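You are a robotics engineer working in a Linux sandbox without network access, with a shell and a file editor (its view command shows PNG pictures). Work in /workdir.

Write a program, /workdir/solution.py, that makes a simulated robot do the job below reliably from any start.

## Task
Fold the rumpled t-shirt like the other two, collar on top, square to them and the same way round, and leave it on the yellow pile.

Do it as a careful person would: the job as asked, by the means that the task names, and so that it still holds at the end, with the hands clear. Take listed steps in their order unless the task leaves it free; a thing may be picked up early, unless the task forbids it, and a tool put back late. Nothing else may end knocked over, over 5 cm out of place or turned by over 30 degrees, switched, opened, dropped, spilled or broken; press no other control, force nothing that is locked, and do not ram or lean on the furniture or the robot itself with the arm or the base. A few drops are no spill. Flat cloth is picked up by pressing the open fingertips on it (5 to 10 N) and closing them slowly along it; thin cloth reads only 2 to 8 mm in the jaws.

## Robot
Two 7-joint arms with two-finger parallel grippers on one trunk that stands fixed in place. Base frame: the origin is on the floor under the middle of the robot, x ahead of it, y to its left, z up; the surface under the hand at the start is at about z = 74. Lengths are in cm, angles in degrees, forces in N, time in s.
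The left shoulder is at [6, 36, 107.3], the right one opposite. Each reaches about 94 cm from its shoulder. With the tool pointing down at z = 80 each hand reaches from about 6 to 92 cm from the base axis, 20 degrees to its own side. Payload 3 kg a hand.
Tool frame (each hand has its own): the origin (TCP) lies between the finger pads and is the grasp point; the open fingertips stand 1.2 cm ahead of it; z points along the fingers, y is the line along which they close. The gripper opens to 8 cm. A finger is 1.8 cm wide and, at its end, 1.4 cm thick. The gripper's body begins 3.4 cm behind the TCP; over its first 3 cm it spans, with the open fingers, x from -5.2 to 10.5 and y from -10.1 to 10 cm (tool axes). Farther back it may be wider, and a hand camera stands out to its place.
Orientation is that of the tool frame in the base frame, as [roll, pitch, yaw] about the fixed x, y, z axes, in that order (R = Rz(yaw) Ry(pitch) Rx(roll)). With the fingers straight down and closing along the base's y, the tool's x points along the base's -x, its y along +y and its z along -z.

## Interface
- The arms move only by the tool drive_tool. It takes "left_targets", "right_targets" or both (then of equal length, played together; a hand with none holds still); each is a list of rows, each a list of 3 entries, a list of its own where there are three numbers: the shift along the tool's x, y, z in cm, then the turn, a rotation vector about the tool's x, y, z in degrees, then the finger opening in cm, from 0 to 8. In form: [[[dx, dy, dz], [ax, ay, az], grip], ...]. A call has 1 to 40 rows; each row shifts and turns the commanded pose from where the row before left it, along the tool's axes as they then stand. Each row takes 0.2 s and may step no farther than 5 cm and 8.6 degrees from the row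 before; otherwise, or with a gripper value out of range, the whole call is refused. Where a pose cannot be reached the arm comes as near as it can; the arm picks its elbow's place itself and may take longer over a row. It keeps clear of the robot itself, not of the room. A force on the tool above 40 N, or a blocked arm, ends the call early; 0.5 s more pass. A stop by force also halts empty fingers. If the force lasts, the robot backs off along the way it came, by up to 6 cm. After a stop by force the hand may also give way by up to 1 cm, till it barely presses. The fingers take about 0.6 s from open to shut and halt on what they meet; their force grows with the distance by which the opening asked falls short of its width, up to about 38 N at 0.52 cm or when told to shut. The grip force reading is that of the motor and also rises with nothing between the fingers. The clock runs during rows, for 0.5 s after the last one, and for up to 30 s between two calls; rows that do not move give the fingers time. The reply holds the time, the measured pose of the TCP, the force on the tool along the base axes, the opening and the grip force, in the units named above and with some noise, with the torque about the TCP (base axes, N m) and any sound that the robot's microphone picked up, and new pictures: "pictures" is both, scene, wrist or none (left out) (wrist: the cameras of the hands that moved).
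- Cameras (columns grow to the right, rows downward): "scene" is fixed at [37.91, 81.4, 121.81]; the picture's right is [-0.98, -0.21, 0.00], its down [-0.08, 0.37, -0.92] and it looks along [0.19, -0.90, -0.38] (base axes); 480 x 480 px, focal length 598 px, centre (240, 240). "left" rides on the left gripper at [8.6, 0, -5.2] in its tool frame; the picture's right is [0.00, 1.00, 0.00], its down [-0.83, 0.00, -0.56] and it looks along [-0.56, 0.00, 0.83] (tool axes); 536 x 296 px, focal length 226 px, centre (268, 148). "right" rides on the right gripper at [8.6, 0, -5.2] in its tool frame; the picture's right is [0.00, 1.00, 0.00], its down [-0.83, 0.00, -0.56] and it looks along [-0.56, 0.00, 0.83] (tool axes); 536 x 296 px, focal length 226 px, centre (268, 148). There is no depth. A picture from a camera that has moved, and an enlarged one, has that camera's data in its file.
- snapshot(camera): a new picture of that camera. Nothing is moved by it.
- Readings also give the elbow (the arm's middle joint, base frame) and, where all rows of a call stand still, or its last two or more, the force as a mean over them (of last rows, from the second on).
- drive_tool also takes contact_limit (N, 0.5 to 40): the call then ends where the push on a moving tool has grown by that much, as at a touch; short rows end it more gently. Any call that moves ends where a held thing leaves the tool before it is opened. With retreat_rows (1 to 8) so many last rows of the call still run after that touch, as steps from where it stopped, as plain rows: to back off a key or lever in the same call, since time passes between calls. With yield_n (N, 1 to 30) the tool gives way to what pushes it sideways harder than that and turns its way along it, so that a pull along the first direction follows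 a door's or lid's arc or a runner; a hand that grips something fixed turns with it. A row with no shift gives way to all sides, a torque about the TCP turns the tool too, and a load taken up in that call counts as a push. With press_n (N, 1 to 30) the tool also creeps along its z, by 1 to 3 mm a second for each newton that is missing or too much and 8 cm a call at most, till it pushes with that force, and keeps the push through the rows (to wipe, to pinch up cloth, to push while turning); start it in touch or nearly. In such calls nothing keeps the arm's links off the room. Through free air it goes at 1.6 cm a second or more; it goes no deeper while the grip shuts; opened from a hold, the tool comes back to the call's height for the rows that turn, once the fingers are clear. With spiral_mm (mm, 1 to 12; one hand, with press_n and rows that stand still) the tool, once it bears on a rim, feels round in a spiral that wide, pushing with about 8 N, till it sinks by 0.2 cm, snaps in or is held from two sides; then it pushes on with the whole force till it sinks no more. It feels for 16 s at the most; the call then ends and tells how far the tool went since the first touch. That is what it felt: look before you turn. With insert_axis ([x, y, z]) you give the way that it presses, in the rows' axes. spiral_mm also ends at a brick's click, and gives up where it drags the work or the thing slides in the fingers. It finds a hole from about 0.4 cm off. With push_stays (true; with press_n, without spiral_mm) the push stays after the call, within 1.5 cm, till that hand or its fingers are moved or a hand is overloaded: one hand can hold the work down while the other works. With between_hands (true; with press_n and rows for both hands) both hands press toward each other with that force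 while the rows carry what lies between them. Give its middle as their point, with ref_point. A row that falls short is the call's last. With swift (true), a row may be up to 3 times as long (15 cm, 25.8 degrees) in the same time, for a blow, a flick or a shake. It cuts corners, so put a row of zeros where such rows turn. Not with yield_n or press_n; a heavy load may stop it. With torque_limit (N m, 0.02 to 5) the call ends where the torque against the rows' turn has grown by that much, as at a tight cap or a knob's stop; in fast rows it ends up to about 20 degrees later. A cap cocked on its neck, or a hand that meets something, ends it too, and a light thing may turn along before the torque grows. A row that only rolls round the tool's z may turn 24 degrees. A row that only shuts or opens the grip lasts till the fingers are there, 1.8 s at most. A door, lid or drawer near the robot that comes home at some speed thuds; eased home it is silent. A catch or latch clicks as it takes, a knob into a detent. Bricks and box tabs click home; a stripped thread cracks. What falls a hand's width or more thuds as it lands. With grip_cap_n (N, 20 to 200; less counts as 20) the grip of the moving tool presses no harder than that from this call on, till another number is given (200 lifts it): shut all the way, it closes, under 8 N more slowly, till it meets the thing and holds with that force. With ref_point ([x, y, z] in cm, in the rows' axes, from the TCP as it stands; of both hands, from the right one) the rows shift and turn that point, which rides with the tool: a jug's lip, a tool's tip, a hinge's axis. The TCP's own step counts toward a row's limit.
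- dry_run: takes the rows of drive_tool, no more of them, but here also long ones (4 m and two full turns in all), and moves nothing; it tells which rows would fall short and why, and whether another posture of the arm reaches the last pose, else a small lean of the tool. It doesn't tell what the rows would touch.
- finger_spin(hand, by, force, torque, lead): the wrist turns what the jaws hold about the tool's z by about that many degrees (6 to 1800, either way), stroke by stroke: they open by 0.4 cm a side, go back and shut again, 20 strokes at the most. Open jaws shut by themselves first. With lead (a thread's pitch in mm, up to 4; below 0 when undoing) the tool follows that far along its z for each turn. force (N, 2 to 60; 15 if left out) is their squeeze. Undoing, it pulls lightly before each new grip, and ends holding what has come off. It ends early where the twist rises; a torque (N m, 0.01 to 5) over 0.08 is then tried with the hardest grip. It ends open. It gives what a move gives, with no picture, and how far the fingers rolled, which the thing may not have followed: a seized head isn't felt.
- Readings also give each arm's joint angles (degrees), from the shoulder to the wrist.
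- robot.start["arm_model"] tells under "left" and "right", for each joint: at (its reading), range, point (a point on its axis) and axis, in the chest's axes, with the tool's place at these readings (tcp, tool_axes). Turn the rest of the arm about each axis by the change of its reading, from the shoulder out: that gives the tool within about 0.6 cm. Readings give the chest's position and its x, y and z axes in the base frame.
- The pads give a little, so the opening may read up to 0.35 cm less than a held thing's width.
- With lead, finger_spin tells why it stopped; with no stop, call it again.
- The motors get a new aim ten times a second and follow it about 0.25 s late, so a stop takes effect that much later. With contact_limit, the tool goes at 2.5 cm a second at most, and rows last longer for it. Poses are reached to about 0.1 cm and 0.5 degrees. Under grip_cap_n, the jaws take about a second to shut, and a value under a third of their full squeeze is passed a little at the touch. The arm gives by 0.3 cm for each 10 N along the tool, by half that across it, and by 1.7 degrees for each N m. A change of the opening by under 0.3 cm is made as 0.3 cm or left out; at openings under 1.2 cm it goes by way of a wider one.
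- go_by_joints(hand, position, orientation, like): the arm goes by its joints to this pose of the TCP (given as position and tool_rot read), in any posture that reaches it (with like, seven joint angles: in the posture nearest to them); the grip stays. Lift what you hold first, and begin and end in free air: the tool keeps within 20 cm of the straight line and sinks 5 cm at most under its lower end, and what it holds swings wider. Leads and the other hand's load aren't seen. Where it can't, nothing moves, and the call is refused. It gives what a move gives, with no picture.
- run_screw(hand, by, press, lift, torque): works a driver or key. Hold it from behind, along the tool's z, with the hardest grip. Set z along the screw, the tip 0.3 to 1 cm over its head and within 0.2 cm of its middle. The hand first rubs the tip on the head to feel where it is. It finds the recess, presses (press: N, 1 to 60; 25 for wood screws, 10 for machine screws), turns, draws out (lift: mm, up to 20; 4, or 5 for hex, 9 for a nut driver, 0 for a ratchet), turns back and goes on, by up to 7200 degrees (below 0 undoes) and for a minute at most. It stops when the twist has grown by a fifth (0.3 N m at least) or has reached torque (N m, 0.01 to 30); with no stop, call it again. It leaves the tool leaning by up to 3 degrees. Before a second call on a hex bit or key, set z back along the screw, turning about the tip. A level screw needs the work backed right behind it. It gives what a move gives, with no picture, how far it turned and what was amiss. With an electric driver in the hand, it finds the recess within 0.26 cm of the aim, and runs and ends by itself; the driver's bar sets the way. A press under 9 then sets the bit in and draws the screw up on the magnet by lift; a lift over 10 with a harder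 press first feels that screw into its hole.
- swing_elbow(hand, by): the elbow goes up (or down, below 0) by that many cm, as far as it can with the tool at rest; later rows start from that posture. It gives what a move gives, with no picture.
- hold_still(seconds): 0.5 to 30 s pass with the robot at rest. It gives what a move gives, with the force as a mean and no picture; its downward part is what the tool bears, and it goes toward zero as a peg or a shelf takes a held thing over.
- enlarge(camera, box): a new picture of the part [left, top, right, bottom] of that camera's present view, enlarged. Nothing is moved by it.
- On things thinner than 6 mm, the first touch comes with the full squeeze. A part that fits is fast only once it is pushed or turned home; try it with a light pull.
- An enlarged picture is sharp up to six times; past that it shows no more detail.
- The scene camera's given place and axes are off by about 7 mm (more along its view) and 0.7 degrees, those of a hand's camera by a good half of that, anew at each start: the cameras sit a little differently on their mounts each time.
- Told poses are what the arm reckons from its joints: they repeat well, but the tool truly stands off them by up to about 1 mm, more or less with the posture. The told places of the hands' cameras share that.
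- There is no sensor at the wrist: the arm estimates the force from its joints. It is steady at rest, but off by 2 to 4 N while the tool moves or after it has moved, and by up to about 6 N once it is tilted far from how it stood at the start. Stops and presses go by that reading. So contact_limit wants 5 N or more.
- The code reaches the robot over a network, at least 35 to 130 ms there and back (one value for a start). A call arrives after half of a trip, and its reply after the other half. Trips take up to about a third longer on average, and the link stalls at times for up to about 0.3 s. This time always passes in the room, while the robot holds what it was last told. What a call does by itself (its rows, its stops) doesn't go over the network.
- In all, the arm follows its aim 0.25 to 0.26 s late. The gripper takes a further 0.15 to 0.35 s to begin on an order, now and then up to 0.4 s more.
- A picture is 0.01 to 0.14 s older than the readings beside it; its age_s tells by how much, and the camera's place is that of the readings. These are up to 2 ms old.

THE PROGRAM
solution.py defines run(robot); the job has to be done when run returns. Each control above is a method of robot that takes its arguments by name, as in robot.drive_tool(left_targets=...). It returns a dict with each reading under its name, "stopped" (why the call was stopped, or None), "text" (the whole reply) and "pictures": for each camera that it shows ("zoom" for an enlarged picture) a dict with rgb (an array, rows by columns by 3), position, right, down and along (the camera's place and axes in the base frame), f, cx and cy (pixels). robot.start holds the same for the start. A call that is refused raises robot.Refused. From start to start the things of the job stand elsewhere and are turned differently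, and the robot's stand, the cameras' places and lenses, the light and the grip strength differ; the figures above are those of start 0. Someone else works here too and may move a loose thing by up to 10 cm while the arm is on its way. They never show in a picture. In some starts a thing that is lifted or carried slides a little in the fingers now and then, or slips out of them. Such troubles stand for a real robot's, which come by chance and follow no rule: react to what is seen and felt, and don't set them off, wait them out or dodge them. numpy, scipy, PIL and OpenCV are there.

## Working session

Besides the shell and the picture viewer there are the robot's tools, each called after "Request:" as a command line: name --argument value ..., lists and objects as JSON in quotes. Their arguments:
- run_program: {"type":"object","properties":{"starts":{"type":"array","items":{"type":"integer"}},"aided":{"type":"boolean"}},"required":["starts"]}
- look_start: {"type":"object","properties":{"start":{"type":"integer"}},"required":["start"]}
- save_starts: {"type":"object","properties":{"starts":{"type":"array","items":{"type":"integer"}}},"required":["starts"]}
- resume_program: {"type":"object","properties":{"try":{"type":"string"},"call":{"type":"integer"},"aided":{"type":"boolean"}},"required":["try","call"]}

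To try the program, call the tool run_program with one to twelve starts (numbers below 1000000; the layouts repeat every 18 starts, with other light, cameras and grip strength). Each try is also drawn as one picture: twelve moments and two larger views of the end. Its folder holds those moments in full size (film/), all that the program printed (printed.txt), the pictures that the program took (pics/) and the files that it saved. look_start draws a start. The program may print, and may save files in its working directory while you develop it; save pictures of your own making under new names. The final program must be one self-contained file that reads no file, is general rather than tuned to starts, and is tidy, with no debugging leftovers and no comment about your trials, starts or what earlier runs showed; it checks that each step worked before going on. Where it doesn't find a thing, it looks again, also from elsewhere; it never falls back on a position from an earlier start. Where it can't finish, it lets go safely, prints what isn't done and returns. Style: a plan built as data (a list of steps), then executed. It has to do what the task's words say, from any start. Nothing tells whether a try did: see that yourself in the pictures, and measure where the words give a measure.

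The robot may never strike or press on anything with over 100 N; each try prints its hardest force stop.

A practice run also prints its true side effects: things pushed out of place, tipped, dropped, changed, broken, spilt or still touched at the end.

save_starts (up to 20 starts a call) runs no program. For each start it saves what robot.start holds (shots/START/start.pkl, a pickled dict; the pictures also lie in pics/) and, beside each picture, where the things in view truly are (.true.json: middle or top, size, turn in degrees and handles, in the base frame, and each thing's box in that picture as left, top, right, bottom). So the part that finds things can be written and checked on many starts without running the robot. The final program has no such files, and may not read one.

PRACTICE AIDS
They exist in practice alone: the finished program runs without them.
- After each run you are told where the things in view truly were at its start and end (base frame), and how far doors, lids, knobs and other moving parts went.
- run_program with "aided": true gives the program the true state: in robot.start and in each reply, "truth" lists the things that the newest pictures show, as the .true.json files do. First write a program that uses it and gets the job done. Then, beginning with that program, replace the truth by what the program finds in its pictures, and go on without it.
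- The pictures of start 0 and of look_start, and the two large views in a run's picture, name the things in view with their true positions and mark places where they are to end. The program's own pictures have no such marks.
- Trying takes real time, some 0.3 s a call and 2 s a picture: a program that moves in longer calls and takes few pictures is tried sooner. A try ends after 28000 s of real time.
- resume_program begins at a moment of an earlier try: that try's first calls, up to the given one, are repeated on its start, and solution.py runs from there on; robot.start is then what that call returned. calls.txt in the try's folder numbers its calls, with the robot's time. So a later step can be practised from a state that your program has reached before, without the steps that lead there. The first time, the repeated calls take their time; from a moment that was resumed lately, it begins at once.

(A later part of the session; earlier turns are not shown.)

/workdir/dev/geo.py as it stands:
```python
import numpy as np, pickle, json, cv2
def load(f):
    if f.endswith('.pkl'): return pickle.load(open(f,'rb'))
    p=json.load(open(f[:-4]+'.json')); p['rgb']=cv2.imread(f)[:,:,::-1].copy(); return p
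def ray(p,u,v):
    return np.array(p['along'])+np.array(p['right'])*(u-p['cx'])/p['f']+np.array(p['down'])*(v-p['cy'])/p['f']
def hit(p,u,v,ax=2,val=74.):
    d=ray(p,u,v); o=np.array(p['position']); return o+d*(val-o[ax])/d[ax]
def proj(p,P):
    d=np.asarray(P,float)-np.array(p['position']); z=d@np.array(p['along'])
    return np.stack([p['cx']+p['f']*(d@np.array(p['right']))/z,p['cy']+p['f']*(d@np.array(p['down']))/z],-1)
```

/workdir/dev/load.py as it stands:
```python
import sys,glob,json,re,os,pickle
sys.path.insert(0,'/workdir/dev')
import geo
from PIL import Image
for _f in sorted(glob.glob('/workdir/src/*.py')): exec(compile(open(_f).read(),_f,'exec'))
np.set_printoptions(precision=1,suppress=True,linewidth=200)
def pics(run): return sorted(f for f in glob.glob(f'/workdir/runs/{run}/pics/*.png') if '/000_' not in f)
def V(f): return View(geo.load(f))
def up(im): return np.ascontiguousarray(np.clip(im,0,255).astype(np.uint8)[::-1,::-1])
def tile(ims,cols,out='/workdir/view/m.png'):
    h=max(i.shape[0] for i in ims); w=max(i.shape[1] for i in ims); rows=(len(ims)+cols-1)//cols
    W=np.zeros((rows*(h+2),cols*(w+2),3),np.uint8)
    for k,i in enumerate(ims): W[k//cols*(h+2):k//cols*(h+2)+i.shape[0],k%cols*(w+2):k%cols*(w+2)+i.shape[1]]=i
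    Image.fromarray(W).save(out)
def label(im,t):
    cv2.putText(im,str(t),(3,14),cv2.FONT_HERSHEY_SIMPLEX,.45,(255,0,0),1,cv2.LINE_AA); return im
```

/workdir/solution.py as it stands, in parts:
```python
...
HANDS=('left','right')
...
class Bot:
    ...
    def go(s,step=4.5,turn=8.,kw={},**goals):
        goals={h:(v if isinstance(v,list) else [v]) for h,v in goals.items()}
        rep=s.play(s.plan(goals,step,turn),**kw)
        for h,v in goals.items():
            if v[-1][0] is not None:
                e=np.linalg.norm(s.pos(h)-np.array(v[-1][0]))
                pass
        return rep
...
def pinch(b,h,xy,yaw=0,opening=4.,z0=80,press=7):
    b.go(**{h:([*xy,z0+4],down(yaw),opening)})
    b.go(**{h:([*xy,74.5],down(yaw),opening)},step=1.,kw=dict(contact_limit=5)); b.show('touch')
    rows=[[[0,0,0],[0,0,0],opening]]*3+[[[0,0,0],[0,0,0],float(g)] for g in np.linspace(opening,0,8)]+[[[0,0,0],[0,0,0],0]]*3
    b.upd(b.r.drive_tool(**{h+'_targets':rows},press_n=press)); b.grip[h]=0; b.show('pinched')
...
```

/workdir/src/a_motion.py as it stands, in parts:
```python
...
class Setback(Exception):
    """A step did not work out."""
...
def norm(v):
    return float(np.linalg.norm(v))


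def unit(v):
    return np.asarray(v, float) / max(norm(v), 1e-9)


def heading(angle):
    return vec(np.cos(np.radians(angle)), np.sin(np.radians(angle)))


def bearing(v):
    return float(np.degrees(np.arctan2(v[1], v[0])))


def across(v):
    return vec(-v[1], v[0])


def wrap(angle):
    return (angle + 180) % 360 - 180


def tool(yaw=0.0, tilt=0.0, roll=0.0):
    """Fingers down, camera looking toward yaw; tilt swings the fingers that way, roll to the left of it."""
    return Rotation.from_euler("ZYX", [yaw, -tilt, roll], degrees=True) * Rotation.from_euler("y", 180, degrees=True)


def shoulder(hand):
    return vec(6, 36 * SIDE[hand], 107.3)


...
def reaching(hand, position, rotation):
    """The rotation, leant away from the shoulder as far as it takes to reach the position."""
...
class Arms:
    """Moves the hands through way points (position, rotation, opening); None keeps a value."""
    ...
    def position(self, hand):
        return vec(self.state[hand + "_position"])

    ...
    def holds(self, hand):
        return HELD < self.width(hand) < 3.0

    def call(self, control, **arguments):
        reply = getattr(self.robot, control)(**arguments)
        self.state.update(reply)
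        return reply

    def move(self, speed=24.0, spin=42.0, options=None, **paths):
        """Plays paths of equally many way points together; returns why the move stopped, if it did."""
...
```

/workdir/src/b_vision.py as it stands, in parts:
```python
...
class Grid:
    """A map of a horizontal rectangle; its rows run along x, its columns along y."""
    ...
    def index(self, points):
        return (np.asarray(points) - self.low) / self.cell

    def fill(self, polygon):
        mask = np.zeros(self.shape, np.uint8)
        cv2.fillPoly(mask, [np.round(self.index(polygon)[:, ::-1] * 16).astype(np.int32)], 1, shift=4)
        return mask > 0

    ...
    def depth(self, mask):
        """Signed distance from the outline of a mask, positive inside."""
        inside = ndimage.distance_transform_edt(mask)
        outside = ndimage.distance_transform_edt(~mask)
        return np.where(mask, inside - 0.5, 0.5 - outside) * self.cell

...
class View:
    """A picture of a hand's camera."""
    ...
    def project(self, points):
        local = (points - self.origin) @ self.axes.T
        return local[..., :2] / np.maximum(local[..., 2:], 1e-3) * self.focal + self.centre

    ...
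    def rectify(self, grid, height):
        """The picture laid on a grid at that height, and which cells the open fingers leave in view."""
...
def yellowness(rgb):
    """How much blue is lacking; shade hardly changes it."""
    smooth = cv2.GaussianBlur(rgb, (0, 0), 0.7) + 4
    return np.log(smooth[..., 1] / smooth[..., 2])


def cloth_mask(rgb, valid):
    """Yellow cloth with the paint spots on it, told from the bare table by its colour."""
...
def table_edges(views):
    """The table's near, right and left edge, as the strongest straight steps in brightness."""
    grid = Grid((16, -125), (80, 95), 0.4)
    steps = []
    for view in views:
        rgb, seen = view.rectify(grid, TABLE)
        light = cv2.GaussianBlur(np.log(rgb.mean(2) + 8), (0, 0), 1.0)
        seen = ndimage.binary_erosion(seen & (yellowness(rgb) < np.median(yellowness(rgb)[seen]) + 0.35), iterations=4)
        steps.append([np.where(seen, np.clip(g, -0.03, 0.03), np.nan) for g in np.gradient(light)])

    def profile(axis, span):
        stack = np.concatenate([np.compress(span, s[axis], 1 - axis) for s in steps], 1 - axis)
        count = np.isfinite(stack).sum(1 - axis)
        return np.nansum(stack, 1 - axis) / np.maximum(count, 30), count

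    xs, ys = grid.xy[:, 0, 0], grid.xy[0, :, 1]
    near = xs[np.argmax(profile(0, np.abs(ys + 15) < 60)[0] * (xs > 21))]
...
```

```bash
cd /workdir && python3 - <<'E'
s=open('src/b_vision.py').read()
s=s.replace("""        seen = ndimage.binary_erosion(seen & (yellowness(rgb) < np.median(yellowness(rgb)[seen]) + 0.35), iterations=4)
""","""        cloth = yellowness(rgb) > np.median(yellowness(rgb)[seen]) + 0.35
        seen = ndimage.binary_erosion(seen, iterations=4) & (grid.depth(cloth) < -3.5)
""")
s+='''
def rectangle(points):
    """Middle, sides (short, long) and direction of the long side of the least rectangle round the points."""
    middle, (a, b), angle = cv2.minAreaRect(np.float32(points))
    return vec(middle), vec(min(a, b), max(a, b)), heading(angle if a > b else angle + 90)


def corners(middle, sides, direction):
    half = np.array([across(direction) * sides[0], direction * sides[1]]) / 2
    return middle + np.array([[1, 1], [-1, 1], [-1, -1], [1, -1]]) @ half


def tip_of(grid, mask, direction):
    """The outermost point of a mask in a direction, and the way from there into the cloth."""
    points = grid.xy[mask]
    reach = points @ direction
    tip = points[np.argmax(reach)]
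    tip = points[(reach > reach.max() - 0.3) & (np.linalg.norm(points - tip, axis=1) < 1.5)].mean(0)
    return tip, unit(points[np.linalg.norm(points - tip, axis=1) < 4.5].mean(0) - tip)

'''
open('src/b_vision.py','w').write(s)
E
cat > src/c_job.py <<'E'

# ---------------------------------------------------------------- the job

class Job:
    def __init__(self, robot):
        self.arms = Arms(robot)

    # ---- looking

    def table_view(self, view, height=TABLE + 0.4, cell=0.2, around=None, radius=16):
        """A picture as a map of the table: grid, colours, cloth, and what is in view."""
        low, high = vec(self.near - 3, self.right + 1), vec(self.near + 68, self.left + 3)
        if around is not None:
            low, high = np.maximum(low, around - radius), np.minimum(high, around + radius)
        grid = Grid(low, high, cell)
        rgb, seen = view.rectify(grid, height)
        top = (grid.xy[..., 0] > self.near + 0.5) & (grid.xy[..., 1] < self.left - 0.5)
        return grid, rgb, cloth_mask(rgb, seen & top), seen

    def shirt_in(self, view, **where):
        """Like table_view, with the cloth cut down to the shirt that is being folded."""
        grid, rgb, cloth, seen = self.table_view(view, **where)
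        pile = corners(self.pile[0], self.pile[1] + 2.5, self.pile[2])
        shade = [view.origin[:2] + (pile - view.origin[:2]) * (view.origin[2] - TABLE) / (view.origin[2] - z)
                 for z in (TABLE, TABLE + 4.4)]
        hidden = grid.fill(cv2.convexHull(np.float32(np.vstack(shade)))[:, 0])
        blobs = grid.blobs(cloth & ~hidden)
        if not blobs:
            raise Setback("the shirt is not in view")
        return grid, rgb, blobs[0], seen & ~hidden

    def survey(self):
        arms = self.arms
        arms.travel(**{h: (vec(42, 25 * SIDE[h], TABLE + 50), tool(0, -18), OPEN) for h in HANDS})
        views = [arms.look(h) for h in HANDS]
        self.near, self.right, self.left = table_edges(views)
        maps = [self.table_view(v, TABLE + 3, 0.3) for v in views]
        grid = maps[0][0]
        nearer = grid.xy[..., 1] > 0
        use_left = maps[0][3] & (nearer | ~maps[1][3])
        blobs = grid.blobs(np.where(use_left, maps[0][2], maps[1][2]), 80)
        if len(blobs) < 2:
            raise Setback("the pile and the shirt were not both seen")
        boxes = [rectangle(grid.xy[b]) for b in blobs[:2]]
        fills = [b.sum() * grid.cell ** 2 / np.prod(box[1]) for b, box in zip(blobs, boxes)]
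        self.pile = boxes[int(np.argmax(fills))]
        self.heap = grid.xy[blobs[int(np.argmin(fills))]].mean(0)
        edge = corners(*self.pile)[:, 1]
        self.free = (edge.max(), self.left) if self.heap[1] > self.pile[0][1] else (self.right, edge.min())
        log("survey", self.near, self.right, self.left, self.pile, fills, self.heap, self.free)

    def spot(self, margin):
        """The y nearest to the robot's middle that has this much free table on both sides."""
        low, high = self.free[0] + margin, self.free[1] - margin
        return float(np.clip(0, low, high)) if low < high else (low + high) / 2

    def aside(self, hand):
        """A way point out of the other hand's way."""
        return vec(42, self.spot(20) + 38 * SIDE[hand], TABLE + 32), tool(), OPEN

    # ---- holding

    def grip_pose(self, hand, point, yaw, height):
        """The pose that has the ends of the fingers at that height over a point."""
        rotation = reaching(hand, vec(point, TABLE + max(height, 6) + FINGERTIP), tool(yaw))
        return vec(point, TABLE + height) - rotation.apply([0, 0, FINGERTIP]), rotation

    def pinch(self, grips, opening=4.0, height=1.5):
        """Presses the open fingers on the cloth at {hand: (point, yaw)} and shuts them slowly."""
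        arms = self.arms
        arms.travel(**{h: [(*self.grip_pose(h, *g, height + 5), opening), self.grip_pose(h, *g, height)]
                       for h, g in grips.items()})
        for hand in grips:
            below = arms.position(hand) - vec(0, 0, height + 1.0)
            if not arms.move(speed=2.5, options={"contact_limit": 5}, **{hand: (below,)}):
                raise Setback("the fingers met nothing")
        note(self, "touch")
        count = PAR["close"]
        paths = {}
        for hand in grips:
            press = arms.position(hand) - vec(0, 0, PAR["press"])
            sway = arms.rotation(hand).apply([0.06, 0, 0])
            widths = np.r_[opening, np.linspace(opening, 1.2, count + 1)[1:], 0, 0, 0]
            paths[hand] = [(press + sway * (-1) ** i, None, w) for i, w in enumerate(widths)]
        arms.go(**paths)
        note(self, "shut")
        arms.go(**{h: (arms.position(h) + vec(0, 0, 3),) for h in grips})
        self.check_hold(*grips)

    def check_hold(self, *hands):
        note(self, "hold")
        for hand in hands:
            if not self.arms.holds(hand):
                raise Setback(f"the {hand} hand does not hold the shirt")

    def let_go(self, *hands, opening=4.0):
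        arms = self.arms
        arms.go(**{h: (None, None, opening) for h in hands})
        arms.travel(**{h: (arms.position(h) + vec(0, 0, 9),) for h in hands})

    # ---- spreading the shirt

    def pick_heap(self):
        arms = self.arms
        hand = "left" if self.heap[1] > -12 else "right"
        above = vec(min(self.heap[0] - 8, self.near + 32), self.heap[1], TABLE + 26)
        arms.travel(**{hand: (above, tool(), OPEN), OTHER[hand]: self.aside(OTHER[hand])})
        grid, _, shirt, _ = self.shirt_in(arms.look(hand), height=TABLE + 2.5)
        inner = grid.xy[grid.depth(shirt) > min(3.5, grid.depth(shirt).max() - 0.3)]
        point = inner[np.argmin(np.linalg.norm(inner - shoulder(hand)[:2], axis=1))]
        self.pinch({hand: (point, bearing(point - shoulder(hand)[:2]))}, height=4.0)
        self.holder = hand

    def take_lowest_point(self):
        """Hangs the shirt from one hand, lays its lowest part out and pinches the end of that with the other."""
        arms, holder = self.arms, self.holder
        picker, side = OTHER[holder], SIDE[holder]
        spot = vec(max(self.near + 13, 46), self.spot(17))
        here = arms.position(holder)
        top = vec(min(spot[0], 50), spot[1] + 6 * side, TABLE + 53)
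        facing = tool(-90 * side)
        watch = (vec(spot[0] - 4, spot[1] - 38 * side, TABLE + 24), tool(80 * side, 28), OPEN)
        rise = vec(here[:2] * 0.6 + top[:2] * 0.4, TABLE + 24)
        arms.go(speed=40.0, spin=90.0, **{
            holder: [(rise,), (top, reaching(holder, top, facing))],
            picker: [(watch[0], None, OPEN), watch]})
        arms.call("hold_still", seconds=0.5)
        self.check_hold(holder)
        self.length = self.hanging_length(arms.look(picker), arms.position(holder))
        log("length", self.length)
        touch = vec(spot, TABLE + self.length + 0.5)
        end = touch + vec(0, 29 * side, -min(24, self.length - 5))
        over = (vec(spot[0], spot[1] - 8 * side, TABLE + 20), tool(90 * side), OPEN)
        arms.go(spin=60.0, **{holder: [(touch, reaching(holder, touch, facing)), (end, facing)], picker: [(None,), over]})
        self.check_hold(holder)
        grid, _, shirt, _ = self.shirt_in(arms.look(picker), around=spot + vec(0, 6 * side), radius=22)
        tip, inward = tip_of(grid, shirt, vec(0, -side))
        log("tip", tip, inward)
        yaw = 90 * side + np.clip(wrap(bearing(inward) - 90 * side), -35, 35)
        self.pinch({picker: (tip + PAR["inset"] * inward, yaw)}, opening=PAR["open"])

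    def hanging_length(self, view, grip):
        """How far the cloth hangs below a grip, seen from the side."""
        sideways = vec(across(unit(grip[:2] - view.origin[:2])), 0)
        drops, shifts = np.meshgrid(np.arange(5, grip[2] - TABLE + 3, 0.25), np.arange(-14, 14, 0.25), indexing="ij")
        pixels = np.float32(view.project(grip + shifts[..., None] * sideways - drops[..., None] * vec(0, 0, 1)))
        rgb = cv2.remap(view.rgb, pixels[..., 0], pixels[..., 1], cv2.INTER_LINEAR)
        seen = rgb.sum(2) > 0
        labels, count = ndimage.label(cloth_mask(rgb, seen))
        if not count:
            raise Setback("the shirt does not hang from the hand")
        largest = labels == 1 + np.argmax(np.bincount(labels.ravel())[1:])
        return float(drops[largest].max())

    def change_hands(self):
        arms, old = self.arms, self.holder
        arms.go(**{old: (None, None, OPEN)})
        arms.travel(**{old: (arms.position(old) + vec(0, 8 * SIDE[old], 10),)})
        self.holder = OTHER[old]

    def lay_out(self, span, drop, way=1):
        """Holds the shirt taut between the hands and draws it on to the table, away from the robot or toward it."""
        arms = self.arms
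        middle = self.spot(span / 2 + 2)
        first, last = (self.near + 2, self.near + drop + 6)[::way]

        def both(x, height, gap=span):
            places = {h: vec(x, middle + SIDE[h] * gap / 2, TABLE + height) for h in HANDS}
            return {h: (p, reaching(h, p, tool(-90 * SIDE[h]))) for h, p in places.items()}

        def path(*stations):
            return {h: [s[h] for s in stations] for h in HANDS}

        x = np.mean([arms.position(h)[0] for h in HANDS])
        arms.go(spin=60.0, **path(both(x, drop - 4, span - 8), both(max(first, 40), drop + 5)))
        self.check_hold(*HANDS)
        extra_look(self)
        arms.go(**path(both(max(first, 36), drop - 2), both(last - 6 * way, 5), both(last, 2.5)))
        self.check_hold(*HANDS)
        extra_look(self)
        self.held = {h: arms.position(h)[:2] for h in HANDS}
        self.let_go(*HANDS)

    def overview(self, middle):
        """Looks at the shirt from above with the hand on whose side it lies."""
        arms = self.arms
        hand = "left" if middle[1] > -5 else "right"
        place = vec(min(middle[0] - 8, self.near + 18), middle[1], TABLE + 47)
        rotation = reaching(hand, place, tool(0, -16))
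        lifted = {h: (vec(min(arms.position(h)[0], self.near + 28), arms.position(h)[1], TABLE + 24), None, OPEN) for h in HANDS}
        arms.travel(**{hand: [lifted[hand], (place, rotation, OPEN)], OTHER[hand]: [lifted[OTHER[hand]], self.aside(OTHER[hand])]})
        return self.shirt_in(arms.look(hand))

E
cat > dev/hooks.py <<'E'

import time, pickle, traceback
np.set_printoptions(precision=1, suppress=True)
PAR = {}
_LOG = open("log.txt", "w"); _T0 = time.time(); _N = [0]
def log(*a):
    print(*[("%.2f" % x if isinstance(x, float) else x) for x in a], file=_LOG, flush=True)
def note(job, tag):
    L = job.arms.state
    log("  ", tag, "#%d" % _N[0], "t", L["clock"], *[f"{h[0]} {L[h+'_position']} Fz{L[h+'_force'][2]} w{L[h+'_grip_width']} g{L[h+'_finger_force']}" for h in HANDS])
_call = Arms.call
def _logged(self, control, **k):
    r = _call(self, control, **k); _N[0] += 1
    ex = [l for l in r["text"].split("\n") if ("reach" in l or "stopped" in l or "left the" in l or "sound" in l) and "as much as was asked" not in l]
    if ex: log("   !!", "#%d" % _N[0], ex)
    tr = None
    for t in r.get("truth") or []:
        if "own_corners" in t and r["pictures"]:
            tr = t; log("   TRUE #%d" % _N[0], t["own_corners"], "neck", t["neck"], "open", t["lies_open"], "top", t["top_z"])
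    for c, p in r["pictures"].items():
        pickle.dump({**p, "truth": r.get("truth"), "state": {k: v for k, v in self.state.items() if k.startswith(("left", "right", "clock"))}}, open("p%03d_%s.pkl" % (_N[0], c), "wb"))
    return r
Arms.call = _logged
def extra_look(job):
    for c in ("left", "right", "scene"): job.arms.call("snapshot", camera=c)
def save(job, name="job"):
    pickle.dump({k: v for k, v in job.__dict__.items() if k != "arms"}, open(name + ".pkl", "wb"))
def true_shirt(job):
    for t in job.arms.state.get("truth") or []:
        if "own_corners" in t: return np.array(t["own_corners"])
E
cat > dev/e2.py <<'E'
def run(robot):
    rng = np.random.default_rng(int(robot.start['pictures']['scene']['rgb'].sum()))
    PAR.update(close=int(rng.choice([2,5])), press=float(rng.choice([0.05,0.2])), inset=float(rng.choice([1.8,2.8])), open=4.0)
    log(PAR)
    job = Job(robot)
    try:
        job.survey(); save(job)
        job.pick_heap()
        job.take_lowest_point()
        job.change_hands()
        job.take_lowest_point()
        job.lay_out(job.length - 4, 30)
        job.overview(vec(job.near + 22, np.mean([p[1] for p in job.held.values()]))); save(job)
        note(job, 'end')
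    except Exception as e:
        log(traceback.format_exc()); print(repr(e)); extra_look(job)
    print(int(time.time() - _T0))
E
cat > dev/build.sh <<'E'
#!/bin/bash
cd /workdir; cat src/*.py dev/hooks.py "$@" > solution.py; python3 -m py_compile solution.py && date
E
chmod +x dev/build.sh; dev/build.sh dev/e2.py
python3 - <<'E'
exec(open('/workdir/dev/load.py').read())
log=print
class A:
    def travel(s,**k): pass
    def look(s,h): return s.v[h]
for s in range(1,13):
    fs=pics(f'006_start{s}'); j=Job.__new__(Job); j.arms=A(); j.arms.v=dict(left=V(fs[0]),right=V(fs[1])); j.survey()
E
```

```text
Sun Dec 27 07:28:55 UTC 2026
survey 29.99999999999995 -76.59999999999931 54.20000000000255 (array([ 54.8, -22.2]), array([18.3, 21.8]), array([0.9, 0.5])) [np.float64(0.9386219808396503), np.float64(0.7536461400752477)] [68.1 37.9] (np.float64(-8.851139146824693), np.float64(54.20000000000255))
survey 34.79999999999993 -90.1999999999995 39.400000000002336 (array([ 63.5, -37.7]), array([19.7, 21.7]), array([0.8, 0.5])) [np.float64(0.8934451538850825), np.float64(0.7503061820397485)] [69.9 23.8] (np.float64(-23.51398003942849), np.float64(39.400000000002336))
survey 35.59999999999993 -94.99999999999957 9.800000000001916 (array([ 56.5, -65.6]), array([20.1, 21.7]), array([0.9, 0.4])) [np.float64(0.9292880271591749), np.float64(0.5983058240737715)] [66.6 -7.6] (np.float64(-51.8436240195378), np.float64(9.800000000001916))
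survey 39.999999999999915 -87.79999999999947 45.000000000002416 (array([ 60. , -36.4]), array([19.1, 22.1]), array([0.9, 0.5])) [np.float64(0.9404647473012497), np.float64(0.7492345515584088)] [72.8 27.2] (np.float64(-22.731834431536278), np.float64(45.000000000002416))
survey 25.999999999999964 -90.99999999999952 39.400000000002336 (array([ 51.9, -33.4]), array([18.4, 21.9]), array([1. , 0.1])) [np.float64(0.936049696334412), np.float64(0.7589432464807685)] [64.3 20.1] (np.float64(-23.26721258552834), np.float64(39.400000000002336))
survey 29.99999999999995 -76.99999999999932 53.80000000000254 (array([ 57., -18.]), array([18.5, 22. ]), array([-1. ,  0.3])) [np.float64(0.9226242438098095), np.float64(0.7488965298661958)] [72.8 35.2] (np.float64(-6.0913188564329666), np.float64(53.80000000000254))
survey 35.19999999999993 -71.39999999999924 59.000000000002615 (array([ 60.9, -20.2]), array([18. , 21.7]), array([0.9, 0.4])) [np.float64(0.940553161248727), np.float64(0.5916553274793382)] [74.8 43.5] (np.float64(-7.627582928749295), np.float64(59.000000000002615))
survey 40.39999999999991 -80.99999999999937 48.20000000000246 (array([ 62.9, -21.3]), array([18. , 21.8]), array([1. , 0.2])) [np.float64(0.9399020636374533), np.float64(0.7469284292639081)] [77.1 34.1] (np.float64(-10.659460438992705), np.float64(48.20000000000246))
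survey 40.39999999999991 -86.59999999999945 43.8000000000024 (array([ 65.1, -30.9]), array([18.3, 21.9]), array([1. , 0.1])) [np.float64(0.9428795710840987), np.float64(0.7566842978396777)] [75.1 31.9] (np.float64(-20.721133834869526), np.float64(43.8000000000024))
survey 29.59999999999995 -93.79999999999956 35.40000000000228 (array([ 56.3, -42.8]), array([18.7, 21.7]), array([1. , 0.1])) [np.float64(0.9199069205956791), np.float64(0.7529471404596912)] [66.6 16.4] (np.float64(-32.73603664736878), np.float64(35.40000000000228))
survey 45.599999999999895 -81.39999999999938 49.40000000000248 (array([ 66.3, -28.7]), array([18.6, 22. ]), array([0.9, 0.4])) [np.float64(0.9392631583553596), np.float64(0.7469427664154585)] [80.5 33. ] (np.float64(-15.962066696012862), np.float64(49.40000000000248))
survey 35.59999999999993 -80.99999999999937 49.40000000000248 (array([ 51.2, -31.2]), array([18.3, 21.7]), array([1. , 0.1])) [np.float64(0.9335206804255144), np.float64(0.7495396866836578)] [71.1 33.2] (np.float64(-20.778404123981772), np.float64(49.40000000000248))
```

Request:
run_program --starts '[0,1,3,4,5,7,8,10,11,14,15,16]' --aided true

```text
start 0: the program ran to its end; ended at 51 s after 41 calls; force stops 0; side effects: none; picture: runs/007_start0/film.png
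truly, at the start (base frame, cm): yellow pile top [52.2, -29.4, 78.0], turned -122.0 degrees; yellow t-shirt middle [70.3, 33.3, 76.2], its own corners (two of the hem, then the upper outer ends) [[75.0, 36.3, 74.3], [69.9, 32.7, 74.2], [66.2, 39.0, 74.1], [76.2, 22.5, 74.2]], the middle of its top edge [66.2, 29.2, 74.2], 22% lying open; yellow pile middle [51.5, -29.6, 77.1], turned -121.0 degrees; folded yellow t-shirt middle [52.4, -29.3, 75.0], turned -123.0 degrees
truly, at the end (base frame, cm): yellow pile top [52.2, -29.4, 78.0], turned -122.0 degrees; yellow t-shirt middle [57.8, 9.0, 74.7], its own corners (two of the hem, then the upper outer ends) [[47.0, 3.8, 76.3], [65.8, -13.9, 75.8], [42.6, 0.0, 74.1], [62.5, 32.5, 74.4]], the middle of its top edge [48.5, 23.4, 74.2], 60% lying open; yellow pile middle [51.5, -29.6, 77.1], turned -121.0 degrees; folded yellow t-shirt middle [52.4, -29.3, 75.0], turned -123.0 degrees
505

start 1: the program ran to its end; ended at 51 s after 41 calls; force stops 0; side effects: none; picture: runs/007_start1/film.png
truly, at the start (base frame, cm): yellow pile top [55.3, -21.4, 78.0], turned -63.0 degrees; yellow t-shirt middle [68.4, 38.2, 76.2], its own corners (two of the hem, then the upper outer ends) [[72.7, 41.8, 74.3], [68.1, 37.6, 74.2], [63.6, 43.4, 74.1], [75.5, 28.2, 74.2]], the middle of its top edge [64.8, 33.7, 74.2], 22% lying open; yellow pile middle [55.0, -22.1, 77.1], turned -61.0 degrees; folded yellow t-shirt middle [55.7, -21.6, 75.0], turned -64.0 degrees
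truly, at the end (base frame, cm): yellow pile top [55.3, -21.4, 78.0], turned -63.0 degrees; yellow t-shirt middle [57.4, 17.6, 74.7], its own corners (two of the hem, then the upper outer ends) [[45.2, 10.6, 74.9], [64.6, -7.1, 74.2], [39.8, 9.4, 74.1], [58.4, 39.4, 74.5]], the middle of its top edge [50.8, 32.8, 74.4], 59% lying open; yellow pile middle [55.0, -22.1, 77.1], turned -61.0 degrees; folded yellow t-shirt middle [55.7, -21.6, 75.0], turned -64.0 degrees
489

start 3: the program ran to its end; ended at 54 s after 41 calls; force stops 0; side effects: none; picture: runs/007_start3/film.png
truly, at the start (base frame, cm): yellow pile top [57.1, -65.8, 78.0], turned -65.0 degrees; yellow t-shirt middle [67.7, -5.4, 76.2], its own corners (two of the hem, then the upper outer ends) [[72.1, -2.0, 74.3], [67.4, -6.1, 74.2], [63.2, -0.1, 74.1], [74.5, -15.7, 74.1]], the middle of its top edge [64.0, -9.8, 74.2], 22% lying open
truly, at the end (base frame, cm): yellow pile top [57.1, -65.8, 78.0], turned -65.0 degrees; yellow t-shirt middle [64.9, -10.8, 74.8], its own corners (two of the hem, then the upper outer ends) [[72.0, -37.8, 75.8], [51.6, -18.4, 74.1], [65.8, 9.7, 74.1], [46.5, -15.7, 74.7]], the middle of its top edge [63.3, 4.3, 75.1], 50% lying open
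509

start 4: the program ran to its end; ended at 25 s after 21 calls; force stops 0; side effects: smock is still touched; picture: runs/007_start4/film.png
truly, at the start (base frame, cm): yellow pile top [60.9, -35.6, 78.0], turned -63.0 degrees; yellow t-shirt middle [74.3, 27.3, 76.2], its own corners (two of the hem, then the upper outer ends) [[79.3, 29.7, 74.3], [73.9, 26.7, 74.2], [70.9, 33.5, 74.1], [78.9, 15.9, 74.1]], the middle of its top edge [69.8, 23.8, 74.2], 22% lying open; yellow pile middle [60.7, -36.2, 77.1], turned -62.0 degrees; folded yellow t-shirt middle [61.3, -35.7, 75.0], turned -64.0 degrees
truly, at the end (base frame, cm): yellow pile top [60.9, -35.6, 78.0], turned -63.0 degrees; yellow t-shirt middle [53.3, 17.2, 77.1], its own corners (two of the hem, then the upper outer ends) [[47.6, -1.3, 74.2], [57.3, -1.0, 74.2], [55.0, 12.9, 74.1], [44.8, 20.9, 74.4]], the middle of its top edge [51.1, 33.2, 79.2], 34% lying open; folded yellow t-shirt middle [61.3, -35.7, 75.0], turned -64.0 degrees; yellow pile middle [60.7, -36.2, 77.1], turned -62.0 degrees
Setback('the right hand does not hold the shirt')
249

start 5: the program ran to its end; ended at 54 s after 41 calls; force stops 0; side effects: none; picture: runs/007_start5/film.png
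truly, at the start (base frame, cm): yellow pile top [51.8, -33.5, 78.0], turned -86.0 degrees; yellow t-shirt middle [64.2, 20.4, 76.2], its own corners (two of the hem, then the upper outer ends) [[69.6, 21.8, 74.3], [63.7, 20.0, 74.2], [62.2, 27.1, 74.1], [66.4, 8.3, 74.2]], the middle of its top edge [59.1, 17.9, 74.2], 22% lying open; yellow pile middle [51.3, -34.0, 77.1], turned -85.0 degrees; folded yellow t-shirt middle [52.5, -33.2, 75.0], turned -87.0 degrees
truly, at the end (base frame, cm): yellow pile top [51.8, -33.5, 78.0], turned -86.0 degrees; yellow t-shirt middle [56.9, 3.0, 75.1], its own corners (two of the hem, then the upper outer ends) [[42.0, -6.2, 74.2], [61.0, -24.0, 74.7], [63.4, 8.0, 74.1], [57.1, 22.3, 75.9]], the middle of its top edge [48.0, 16.6, 74.5], 45% lying open; yellow pile middle [51.3, -34.0, 77.1], turned -85.0 degrees; folded yellow t-shirt middle [52.5, -33.2, 75.0], turned -87.0 degrees
465

start 7: the program ran to its end; ended at 53 s after 41 calls; force stops 0; side effects: none; picture: runs/007_start7/film.png
truly, at the start (base frame, cm): yellow pile top [61.6, -19.3, 78.0], turned -67.0 degrees; yellow t-shirt middle [74.5, 48.4, 76.2], its own corners (two of the hem, then the upper outer ends) [[79.4, 51.0, 74.3], [74.1, 47.8, 74.2], [70.9, 54.5, 74.1], [79.4, 37.1, 74.1]], the middle of its top edge [70.1, 44.7, 74.2], 22% lying open; yellow pile middle [61.3, -20.0, 77.1], turned -66.0 degrees; folded yellow t-shirt middle [62.1, -19.3, 75.0], turned -69.0 degrees
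truly, at the end (base frame, cm): yellow pile top [61.8, -19.7, 78.0], turned -75.0 degrees; yellow t-shirt middle [65.1, 11.3, 75.0], its own corners (two of the hem, then the upper outer ends) [[67.5, -8.1, 76.0], [67.2, -3.5, 75.8], [46.3, 15.1, 74.8], [57.3, 24.4, 74.9]], the middle of its top edge [67.1, 30.0, 74.3], 46% lying open; yellow pile middle [61.4, -20.3, 77.1], turned -74.0 degrees; folded yellow t-shirt middle [62.2, -19.3, 75.0], turned -71.0 degrees
505

start 8: the program ran to its end; ended at 56 s after 41 calls; force stops 0; side effects: none; picture: runs/007_start8/film.png
truly, at the start (base frame, cm): yellow pile top [63.7, -21.2, 78.0], turned -82.0 degrees; yellow t-shirt middle [78.3, 34.7, 76.2], its own corners (two of the hem, then the upper outer ends) [[82.3, 38.6, 74.3], [78.1, 34.1, 74.2], [73.2, 39.6, 74.1], [86.2, 25.3, 74.2]], the middle of its top edge [75.1, 29.9, 74.2], 22% lying open; yellow pile middle [63.2, -21.7, 77.1], turned -80.0 degrees; folded yellow t-shirt middle [64.3, -20.5, 75.0], turned -83.0 degrees
truly, at the end (base frame, cm): yellow pile top [63.7, -21.2, 78.0], turned -82.0 degrees; yellow t-shirt middle [69.4, 16.8, 74.6], its own corners (two of the hem, then the upper outer ends) [[55.9, 8.3, 75.5], [76.7, -8.6, 75.7], [52.5, 9.2, 74.1], [69.0, 39.7, 74.2]], the middle of its top edge [64.1, 32.2, 74.2], 54% lying open; yellow pile middle [63.2, -21.7, 77.1], turned -80.0 degrees; folded yellow t-shirt middle [64.3, -20.5, 75.0], turned -83.0 degrees
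515

start 10: the program ran to its end; ended at 52 s after 41 calls; force stops 0; side effects: none; picture: runs/007_start10/film.png
truly, at the start (base frame, cm): yellow pile top [58.1, -43.1, 78.0], turned -87.0 degrees; yellow t-shirt middle [67.7, 16.2, 76.2], its own corners (two of the hem, then the upper outer ends) [[73.3, 16.5, 74.3], [67.1, 15.9, 74.2], [67.0, 23.2, 74.1], [67.4, 3.9, 74.2]], the middle of its top edge [62.1, 14.7, 74.2], 22% lying open; yellow pile middle [57.6, -43.6, 77.1], turned -86.0 degrees; folded yellow t-shirt middle [58.9, -43.0, 75.0], turned -89.0 degrees
truly, at the end (base frame, cm): yellow pile top [58.1, -43.1, 78.0], turned -87.0 degrees; yellow t-shirt middle [57.0, 3.1, 74.8], its own corners (two of the hem, then the upper outer ends) [[43.6, -5.8, 75.0], [63.4, -23.0, 74.4], [40.4, -3.3, 74.1], [57.7, 24.9, 74.1]], the middle of its top edge [53.4, 18.9, 74.3], 58% lying open; yellow pile middle [57.6, -43.6, 77.1], turned -86.0 degrees; folded yellow t-shirt middle [58.9, -43.0, 75.0], turned -89.0 degrees
483

start 11: the program ran to its end; ended at 55 s after 41 calls; force stops 0; side effects: none; picture: runs/007_start11/film.png
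truly, at the start (base frame, cm): yellow pile top [67.1, -28.4, 78.0], turned -70.0 degrees; yellow t-shirt middle [81.7, 33.6, 76.2], its own corners (two of the hem, then the upper outer ends) [[86.7, 36.0, 74.3], [81.3, 33.0, 74.2], [78.3, 39.8, 74.1], [86.3, 22.2, 74.1]], the middle of its top edge [77.2, 30.0, 74.2], 22% lying open; yellow pile middle [66.8, -29.0, 77.1], turned -68.0 degrees; folded yellow t-shirt middle [67.6, -28.1, 75.0], turned -71.0 degrees
truly, at the end (base frame, cm): yellow pile top [67.1, -28.4, 78.0], turned -70.0 degrees; yellow t-shirt middle [71.5, 8.9, 74.6], its own corners (two of the hem, then the upper outer ends) [[60.8, 4.9, 75.8], [81.3, -15.0, 75.7], [52.3, -2.1, 74.4], [80.8, 34.8, 75.9]], the middle of its top edge [61.2, 21.8, 74.2], 62% lying open; yellow pile middle [66.8, -29.0, 77.1], turned -68.0 degrees; folded yellow t-shirt middle [67.6, -28.1, 75.0], turned -71.0 degrees
508

start 14: the program ran to its end; ended at 56 s after 41 calls; force stops 0; side effects: none; picture: runs/007_start14/film.png
truly, at the start (base frame, cm): yellow pile top [48.3, -18.0, 78.0], turned -70.0 degrees; yellow t-shirt middle [64.1, 38.1, 76.2], its own corners (two of the hem, then the upper outer ends) [[68.9, 40.9, 74.3], [63.8, 37.5, 74.2], [60.2, 44.0, 74.1], [69.6, 27.1, 74.1]], the middle of its top edge [59.9, 34.2, 74.2], 22% lying open; yellow pile middle [48.0, -18.6, 77.1], turned -69.0 degrees; folded yellow t-shirt middle [48.8, -17.8, 75.0], turned -72.0 degrees
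truly, at the end (base frame, cm): yellow pile top [48.3, -18.0, 78.0], turned -70.0 degrees; yellow t-shirt middle [52.8, 21.2, 74.7], its own corners (two of the hem, then the upper outer ends) [[35.5, 7.4, 74.9], [59.8, -4.9, 75.2], [41.4, 21.0, 74.1], [44.0, 39.3, 74.1]], the middle of its top edge [60.0, 39.0, 74.2], 60% lying open; yellow pile middle [48.0, -18.6, 77.1], turned -69.0 degrees; folded yellow t-shirt middle [48.8, -17.8, 75.0], turned -72.0 degrees
548

start 15: the program ran to its end; ended at 56 s after 41 calls; force stops 0; side effects: none; picture: runs/007_start15/film.png
truly, at the start (base frame, cm): yellow pile top [66.1, -33.2, 78.0], turned -99.0 degrees; yellow t-shirt middle [81.4, 20.5, 76.2], its own corners (two of the hem, then the upper outer ends) [[86.7, 22.1, 74.3], [80.9, 20.0, 74.2], [78.9, 27.1, 74.1], [84.2, 8.5, 74.1]], the middle of its top edge [76.3, 17.6, 74.2], 22% lying open; yellow pile middle [65.5, -33.6, 77.1], turned -98.0 degrees; folded yellow t-shirt middle [66.5, -34.0, 75.0], turned -100.0 degrees
truly, at the end (base frame, cm): yellow pile top [66.1, -33.2, 78.0], turned -99.0 degrees; yellow t-shirt middle [73.1, 3.9, 74.7], its own corners (two of the hem, then the upper outer ends) [[62.9, -2.0, 74.2], [82.0, -22.6, 74.2], [53.5, -5.3, 75.1], [79.5, 27.0, 74.1]], the middle of its top edge [64.0, 18.1, 74.2], 61% lying open; yellow pile middle [65.5, -33.6, 77.1], turned -98.0 degrees; folded yellow t-shirt middle [66.5, -34.0, 75.0], turned -100.0 degrees
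517

start 16: the program ran to its end; ended at 12 s after 13 calls; force stops 0; side effects: none; picture: runs/007_start16/film.png
truly, at the start (base frame, cm): yellow pile top [48.8, -39.9, 78.0], turned -68.0 degrees; yellow t-shirt middle [64.3, 25.8, 76.2], its own corners (two of the hem, then the upper outer ends) [[69.8, 26.7, 74.3], [63.7, 25.3, 74.2], [62.8, 32.6, 74.1], [65.5, 13.5, 74.2]], the middle of its top edge [58.9, 23.6, 74.2], 22% lying open; yellow pile middle [48.5, -40.6, 77.1], turned -67.0 degrees; folded yellow t-shirt middle [49.2, -39.8, 75.0], turned -70.0 degrees
truly, at the end (base frame, cm): yellow pile top [48.8, -39.9, 78.0], turned -68.0 degrees; yellow t-shirt middle [55.7, 22.0, 76.2], its own corners (two of the hem, then the upper outer ends) [[65.9, 25.6, 74.1], [60.4, 22.2, 74.1], [55.2, 27.2, 74.1], [41.4, 14.8, 75.0]], the middle of its top edge [46.9, 15.8, 75.2], 26% lying open; yellow pile middle [48.5, -40.6, 77.1], turned -67.0 degrees; folded yellow t-shirt middle [49.2, -39.8, 75.0], turned -70.0 degrees
Setback('a move did not arrive: stopped in row 5 (left hand): the held thing left the tool; the commanded pose is now the measured one')
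125
```

```bash
cd /workdir; cat >> dev/load.py <<'E'
def P(run,n=None):
    fs=sorted(glob.glob(f'/workdir/runs/{run}/p[0-9]*.pkl'))
    if n is None: return fs
    return pickle.load(open(fs[n] if n<0 else glob.glob(f'/workdir/runs/{run}/p{n:03d}_*.pkl')[0],'rb'))
def tshirt(p):
    for t in p.get('truth') or []:
        if 'own_corners' in t: return t
def topdown(p,centre=None,r=32,cell=.17,z=74.4,marks=True):
    t=tshirt(p)
    if centre is None: centre=vec(t['centre'][:2])
    g=Grid(centre-r,centre+r,cell); rgb,seen=View(p).rectify(g,z); im=np.clip(rgb,0,255).astype(np.uint8)
    if t and marks:
        for q,c in zip(t['own_corners']+[t['neck']],[(255,0,0),(255,0,0),(0,0,255),(0,0,255),(0,160,0)]):
            i=g.index(vec(q[:2])); cv2.circle(im,(int(i[1]),int(i[0])),3,c,-1)
    return up(im)
E
python3 - <<'E'
exec(open('/workdir/dev/load.py').read())
tile([label(topdown(P(f'007_start{s}',-1)),s) for s in (0,1,3,5,7,8,10,11,14,15)],4)
E
for s in 0 1 3 4 5 7 8 10 11 14 15 16; do echo "$s $(head -1 runs/007_start$s/log.txt) $(grep -E '^length' runs/007_start$s/log.txt | tr '\n' ' ') $(grep ' shut' runs/007_start$s/log.txt | sed -E 's/\[[^]]*\]//g; s/ +/ /g' | tr '\n' '|')"; done; cat runs/007_start0/log.txt | cut -c1-170; cat runs/007_start0/calls.txt | awk '{printf "%s:%s ",$1,$2}'
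```

```text
0 {'close': 5, 'press': 0.05, 'inset': 2.8, 'open': 4.0} length 36.00 length 49.00   shut #8 t 9.50 l Fz3.1 w0.62 g11.8 r Fz0.0 w8.0 g0.1| shut #17 t 23.50 l Fz0.2 w0.43 g37.4 r Fz4.9 w0.34 g15.3| shut #28 t 38.50 l Fz2.7 w0.43 g11.5 r Fz0.2 w0.34 g14.0|
1 {'close': 2, 'press': 0.05, 'inset': 2.8, 'open': 4.0} length 37.75 length 49.00   shut #8 t 8.70 l Fz1.1 w0.36 g11.9 r Fz2.0 w7.99 g0.0| shut #17 t 22.50 l Fz-0.3 w0.34 g11.4 r Fz3.8 w0.27 g4.0| shut #28 t 38.10 l Fz2.3 w0.42 g15.4 r Fz-0.9 w0.2 g43.0|
3 {'close': 2, 'press': 0.05, 'inset': 2.8, 'open': 4.0} length 32.25 length 46.00   shut #8 t 11.10 l Fz1.1 w0.72 g22.6 r Fz0.6 w8.0 g0.1| shut #17 t 25.20 l Fz-0.8 w0.68 g20.4 r Fz5.5 w0.44 g34.8| shut #28 t 40.80 l Fz3.7 w0.6 g15.1 r Fz-0.1 w0.44 g35.2|
4 {'close': 2, 'press': 0.05, 'inset': 1.8, 'open': 4.0} length 37.25   shut #8 t 10.20 l Fz1.0 w0.41 g8.1 r Fz0.1 w8.0 g0.0| shut #17 t 23.60 l Fz0.4 w0.36 g7.0 r Fz2.9 w0.13 g1.0|
5 {'close': 2, 'press': 0.05, 'inset': 1.8, 'open': 4.0} length 36.00 length 46.25   shut #8 t 10.30 l Fz3.5 w0.33 g8.4 r Fz-0.6 w8.01 g0.0| shut #17 t 24.40 l Fz-1.8 w0.31 g7.6 r Fz2.9 w0.4 g14.3| shut #28 t 39.30 l Fz2.4 w0.42 g9.5 r Fz0.2 w0.37 g13.4|
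7 {'close': 5, 'press': 0.2, 'inset': 2.8, 'open': 4.0} length 44.25 length 38.50   shut #8 t 10.50 l Fz1.7 w0.44 g5.0 r Fz0.5 w8.0 g0.0| shut #17 t 23.20 l Fz0.9 w0.37 g3.3 r Fz5.9 w0.92 g20.7| shut #28 t 39.20 l Fz6.2 w0.46 g21.1 r Fz-1.1 w0.87 g20.1|
8 {'close': 5, 'press': 0.2, 'inset': 2.8, 'open': 4.0} length 37.25 length 48.75   shut #8 t 11.20 l Fz4.1 w0.48 g40.4 r Fz-1.4 w7.99 g0.1| shut #17 t 25.60 l Fz-0.3 w0.44 g40.9 r Fz5.0 w0.48 g12.7| shut #28 t 43.10 l Fz4.2 w0.41 g13.8 r Fz0.7 w0.44 g12.0|
10 {'close': 5, 'press': 0.2, 'inset': 1.8, 'open': 4.0} length 36.75 length 49.50   shut #8 t 9.90 l Fz2.3 w0.47 g27.8 r Fz2.6 w8.0 g0.1| shut #17 t 23.90 l Fz-0.6 w0.43 g28.6 r Fz8.6 w0.27 g5.0| shut #28 t 40.20 l Fz2.6 w0.39 g27.9 r Fz1.3 w0.27 g4.5|
11 {'close': 5, 'press': 0.2, 'inset': 2.8, 'open': 4.0} length 37.50 length 50.50   shut #8 t 10.40 l Fz1.6 w0.38 g12.4 r Fz-0.5 w8.0 g0.0| shut #17 t 24.10 l Fz-0.4 w0.35 g10.5 r Fz2.4 w0.51 g8.0| shut #28 t 40.30 l Fz3.6 w0.38 g13.7 r Fz-1.9 w0.45 g5.6|
14 {'close': 5, 'press': 0.2, 'inset': 1.8, 'open': 4.0} length 36.00 length 48.00   shut #8 t 10.60 l Fz2.8 w0.37 g29.3 r Fz0.0 w7.99 g0.1| shut #17 t 25.70 l Fz-2.2 w0.31 g29.2 r Fz3.8 w0.31 g12.0| shut #28 t 42.50 l Fz3.8 w0.37 g28.9 r Fz-1.1 w0.27 g11.6|
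15 {'close': 5, 'press': 0.05, 'inset': 1.8, 'open': 4.0} length 36.75 length 50.00   shut #8 t 10.20 l Fz2.7 w0.35 g5.9 r Fz-1.1 w7.99 g0.0| shut #17 t 23.80 l Fz-0.4 w0.32 g4.9 r Fz1.5 w0.42 g7.9| shut #28 t 42.00 l Fz2.3 w0.41 g29.7 r Fz-1.3 w0.41 g7.4|
16 {'close': 2, 'press': 0.05, 'inset': 1.8, 'open': 4.0}   shut #8 t 9.00 l Fz0.5 w0.78 g4.4 r Fz0.2 w8.0 g0.1|
{'close': 5, 'press': 0.05, 'inset': 2.8, 'open': 4.0}
   TRUE #2 [[75.0, 36.3, 74.3], [69.9, 32.7, 74.2], [66.2, 39.0, 74.1], [76.2, 22.5, 74.2]] neck [66.2, 29.2, 74.2] open 0.22 top 80.50
   TRUE #3 [[75.0, 36.3, 74.3], [69.9, 32.7, 74.2], [66.2, 39.0, 74.1], [76.2, 22.5, 74.2]] neck [66.2, 29.2, 74.2] open 0.22 top 80.50
survey 30.00 -86.20 44.60 (array([ 51.6, -29. ]), array([18.2, 21.9]), array([-0.9,  0.5])) [np.float64(0.9346224177348661), np.float64(0.7528826381312537)] [69.2 33. ] (
   TRUE #5 [[75.0, 36.3, 74.3], [69.9, 32.7, 74.2], [66.2, 39.0, 74.1], [76.2, 22.5, 74.2]] neck [66.2, 29.2, 74.2] open 0.22 top 80.50
   touch #7 t 7.10 l [63.62, 32.68, 76.5] Fz3.2 w4.0 g0.2 r [41.79, -33.61, 106.05] Fz0.1 w8.0 g0.0
   shut #8 t 9.50 l [63.47, 32.68, 76.35] Fz3.1 w0.62 g11.8 r [41.8, -33.61, 106.05] Fz0.0 w8.0 g0.1
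   hold #9 t 10.90 l [63.47, 32.69, 79.27] Fz-0.5 w0.47 g38.0 r [41.82, -33.6, 106.05] Fz-0.1 w8.0 g0.0
   hold #11 t 14.40 l [46.08, 7.24, 126.9] Fz-0.7 w0.43 g38.3 r [41.98, -36.54, 97.95] Fz0.2 w8.0 g0.1
   TRUE #12 [[43.4, 4.9, 93.8], [49.3, 3.4, 91.1], [50.7, 6.4, 101.1], [41.9, 7.9, 111.2]] neck [47.2, 11.6, 120.6] open 0.12 top 127.10
length 36.00
   hold #13 t 18.10 l [46.0, 30.42, 86.51] Fz0.6 w0.43 g37.9 r [45.93, -6.53, 94.13] Fz-0.3 w8.0 g0.0
   TRUE #14 [[42.3, -0.4, 74.2], [48.3, -1.2, 74.2], [49.5, 14.1, 74.1], [41.6, 19.8, 74.3]] neck [44.9, 33.7, 79.5] open 0.36 top 86.70
tip [48.3 -2.8] [-0.  1.]
   touch #16 t 21.00 l [45.98, 30.46, 86.5] Fz0.2 w0.43 g38.4 r [48.22, -0.05, 75.59] Fz2.2 w4.0 g0.1
   shut #17 t 23.50 l [45.98, 30.47, 86.5] Fz0.2 w0.43 g37.4 r [48.2, -0.05, 75.65] Fz4.9 w0.34 g15.3
   hold #18 t 24.50 l [45.99, 30.46, 86.5] Fz0.4 w0.43 g37.8 r [48.3, -0.14, 78.45] Fz0.2 w0.34 g13.9
   hold #22 t 30.20 l [42.05, 39.44, 98.02] Fz0.8 w8.0 g0.0 r [46.16, -4.32, 126.98] Fz0.0 w0.34 g14.2
   TRUE #23 [[48.9, -9.5, 100.6], [46.2, -5.1, 124.6], [47.1, -5.0, 94.4], [37.8, 2.5, 80.6]] neck [53.0, -3.9, 85.4] open 0.13 top 127.00
length 49.00
   hold #24 t 33.00 l [46.08, 9.36, 94.01] Fz-1.0 w8.0 g0.0 r [45.96, -27.56, 99.53] Fz-0.3 w0.34 g14.2
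   TRUE #25 [[48.3, -24.7, 78.3], [46.1, -28.3, 97.0], [47.2, -16.7, 76.1], [37.7, 4.3, 74.8]] neck [51.9, -3.4, 74.1] open 0.32 top 99.50
tip [42.6  4.9] [ 0.1 -1. ]
   touch #27 t 36.10 l [42.92, 2.15, 75.56] Fz2.0 w4.0 g0.1 r [46.01, -27.58, 99.47] Fz0.4 w0.34 g13.8
   shut #28 t 38.50 l [42.9, 2.19, 75.54] Fz2.7 w0.43 g11.5 r [46.02, -27.59, 99.47] Fz0.2 w0.34 g14.0
   hold #29 t 39.30 l [42.82, 2.26, 78.37] Fz0.6 w0.43 g11.2 r [46.04, -27.61, 99.46] Fz0.1 w0.34 g14.5
   hold #30 t 42.00 l [40.11, 31.48, 108.91] Fz-1.1 w0.43 g11.9 r [39.97, -13.47, 108.93] Fz-0.6 w0.34 g14.7
   TRUE #31 [[36.8, 4.0, 88.8], [39.5, -14.2, 106.5], [40.8, 0.1, 79.7], [38.0, 33.5, 104.3]] neck [40.9, 23.6, 89.3] open 0.19 top 109.00
   TRUE #32 [[37.9, 3.9, 88.7], [39.5, -14.2, 106.5], [43.1, 0.3, 79.6], [38.0, 33.5, 104.3]] neck [41.3, 23.8, 89.3] open 0.19 top 108.90
   TRUE #33 [[37.9, 3.9, 88.7], [39.6, -14.2, 106.5], [44.8, 0.3, 79.8], [38.1, 33.5, 104.3]] neck [41.9, 23.7, 89.4] open 0.20 top 109.00
   hold #34 t 45.30 l [65.88, 31.44, 76.5] Fz1.2 w0.43 g11.2 r [65.82, -13.63, 76.57] Fz1.1 w0.34 g14.6
   TRUE #35 [[47.0, 3.9, 76.3], [65.5, -14.3, 74.8], [42.6, 0.0, 74.1], [62.5, 33.8, 74.8]] neck [48.7, 23.5, 74.2] open 0.59 top 77.40
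   TRUE #36 [[47.0, 3.9, 76.3], [65.5, -14.3, 74.8], [42.6, 0.0, 74.1], [62.5, 33.8, 74.8]] neck [48.7, 23.5, 74.2] open 0.59 top 77.40
   TRUE #37 [[47.1, 3.8, 76.4], [65.6, -14.4, 74.8], [42.6, 0.0, 74.1], [62.5, 33.8, 74.8]] neck [48.7, 23.5, 74.2] open 0.59 top 77.40
   TRUE #41 [[47.0, 3.8, 76.3], [65.8, -13.9, 75.8], [42.6, 0.0, 74.1], [62.5, 32.5, 74.4]] neck [48.5, 23.4, 74.2] open 0.60 top 76.90
   end #41 t 50.60 l [43.93, 8.86, 121.13] Fz0.2 w8.0 g0.0 r [41.91, -33.51, 106.1] Fz0.6 w8.0 g0.0
1:1.2 2:1.4 3:1.5 4:3.3 5:3.4 6:4.8 7:7.1 8:9.5 9:10.9 10:13.3 11:14.4 12:14.6 13:18.1 14:18.3 15:19.6 16:21.0 17:23.5 18:24.5 19:25.9 20:26.9 21:29.1 22:30.2 23:30.4 24:33.0 25:33.2 26:34.5 27:36.1 28:38.5 29:39.3 30:42.0 31:42.1 32:42.3 33:42.4 34:45.3 35:45.4 36:45.5 37:45.7 38:46.9 39:47.8 40:50.6 41:50.8 
```

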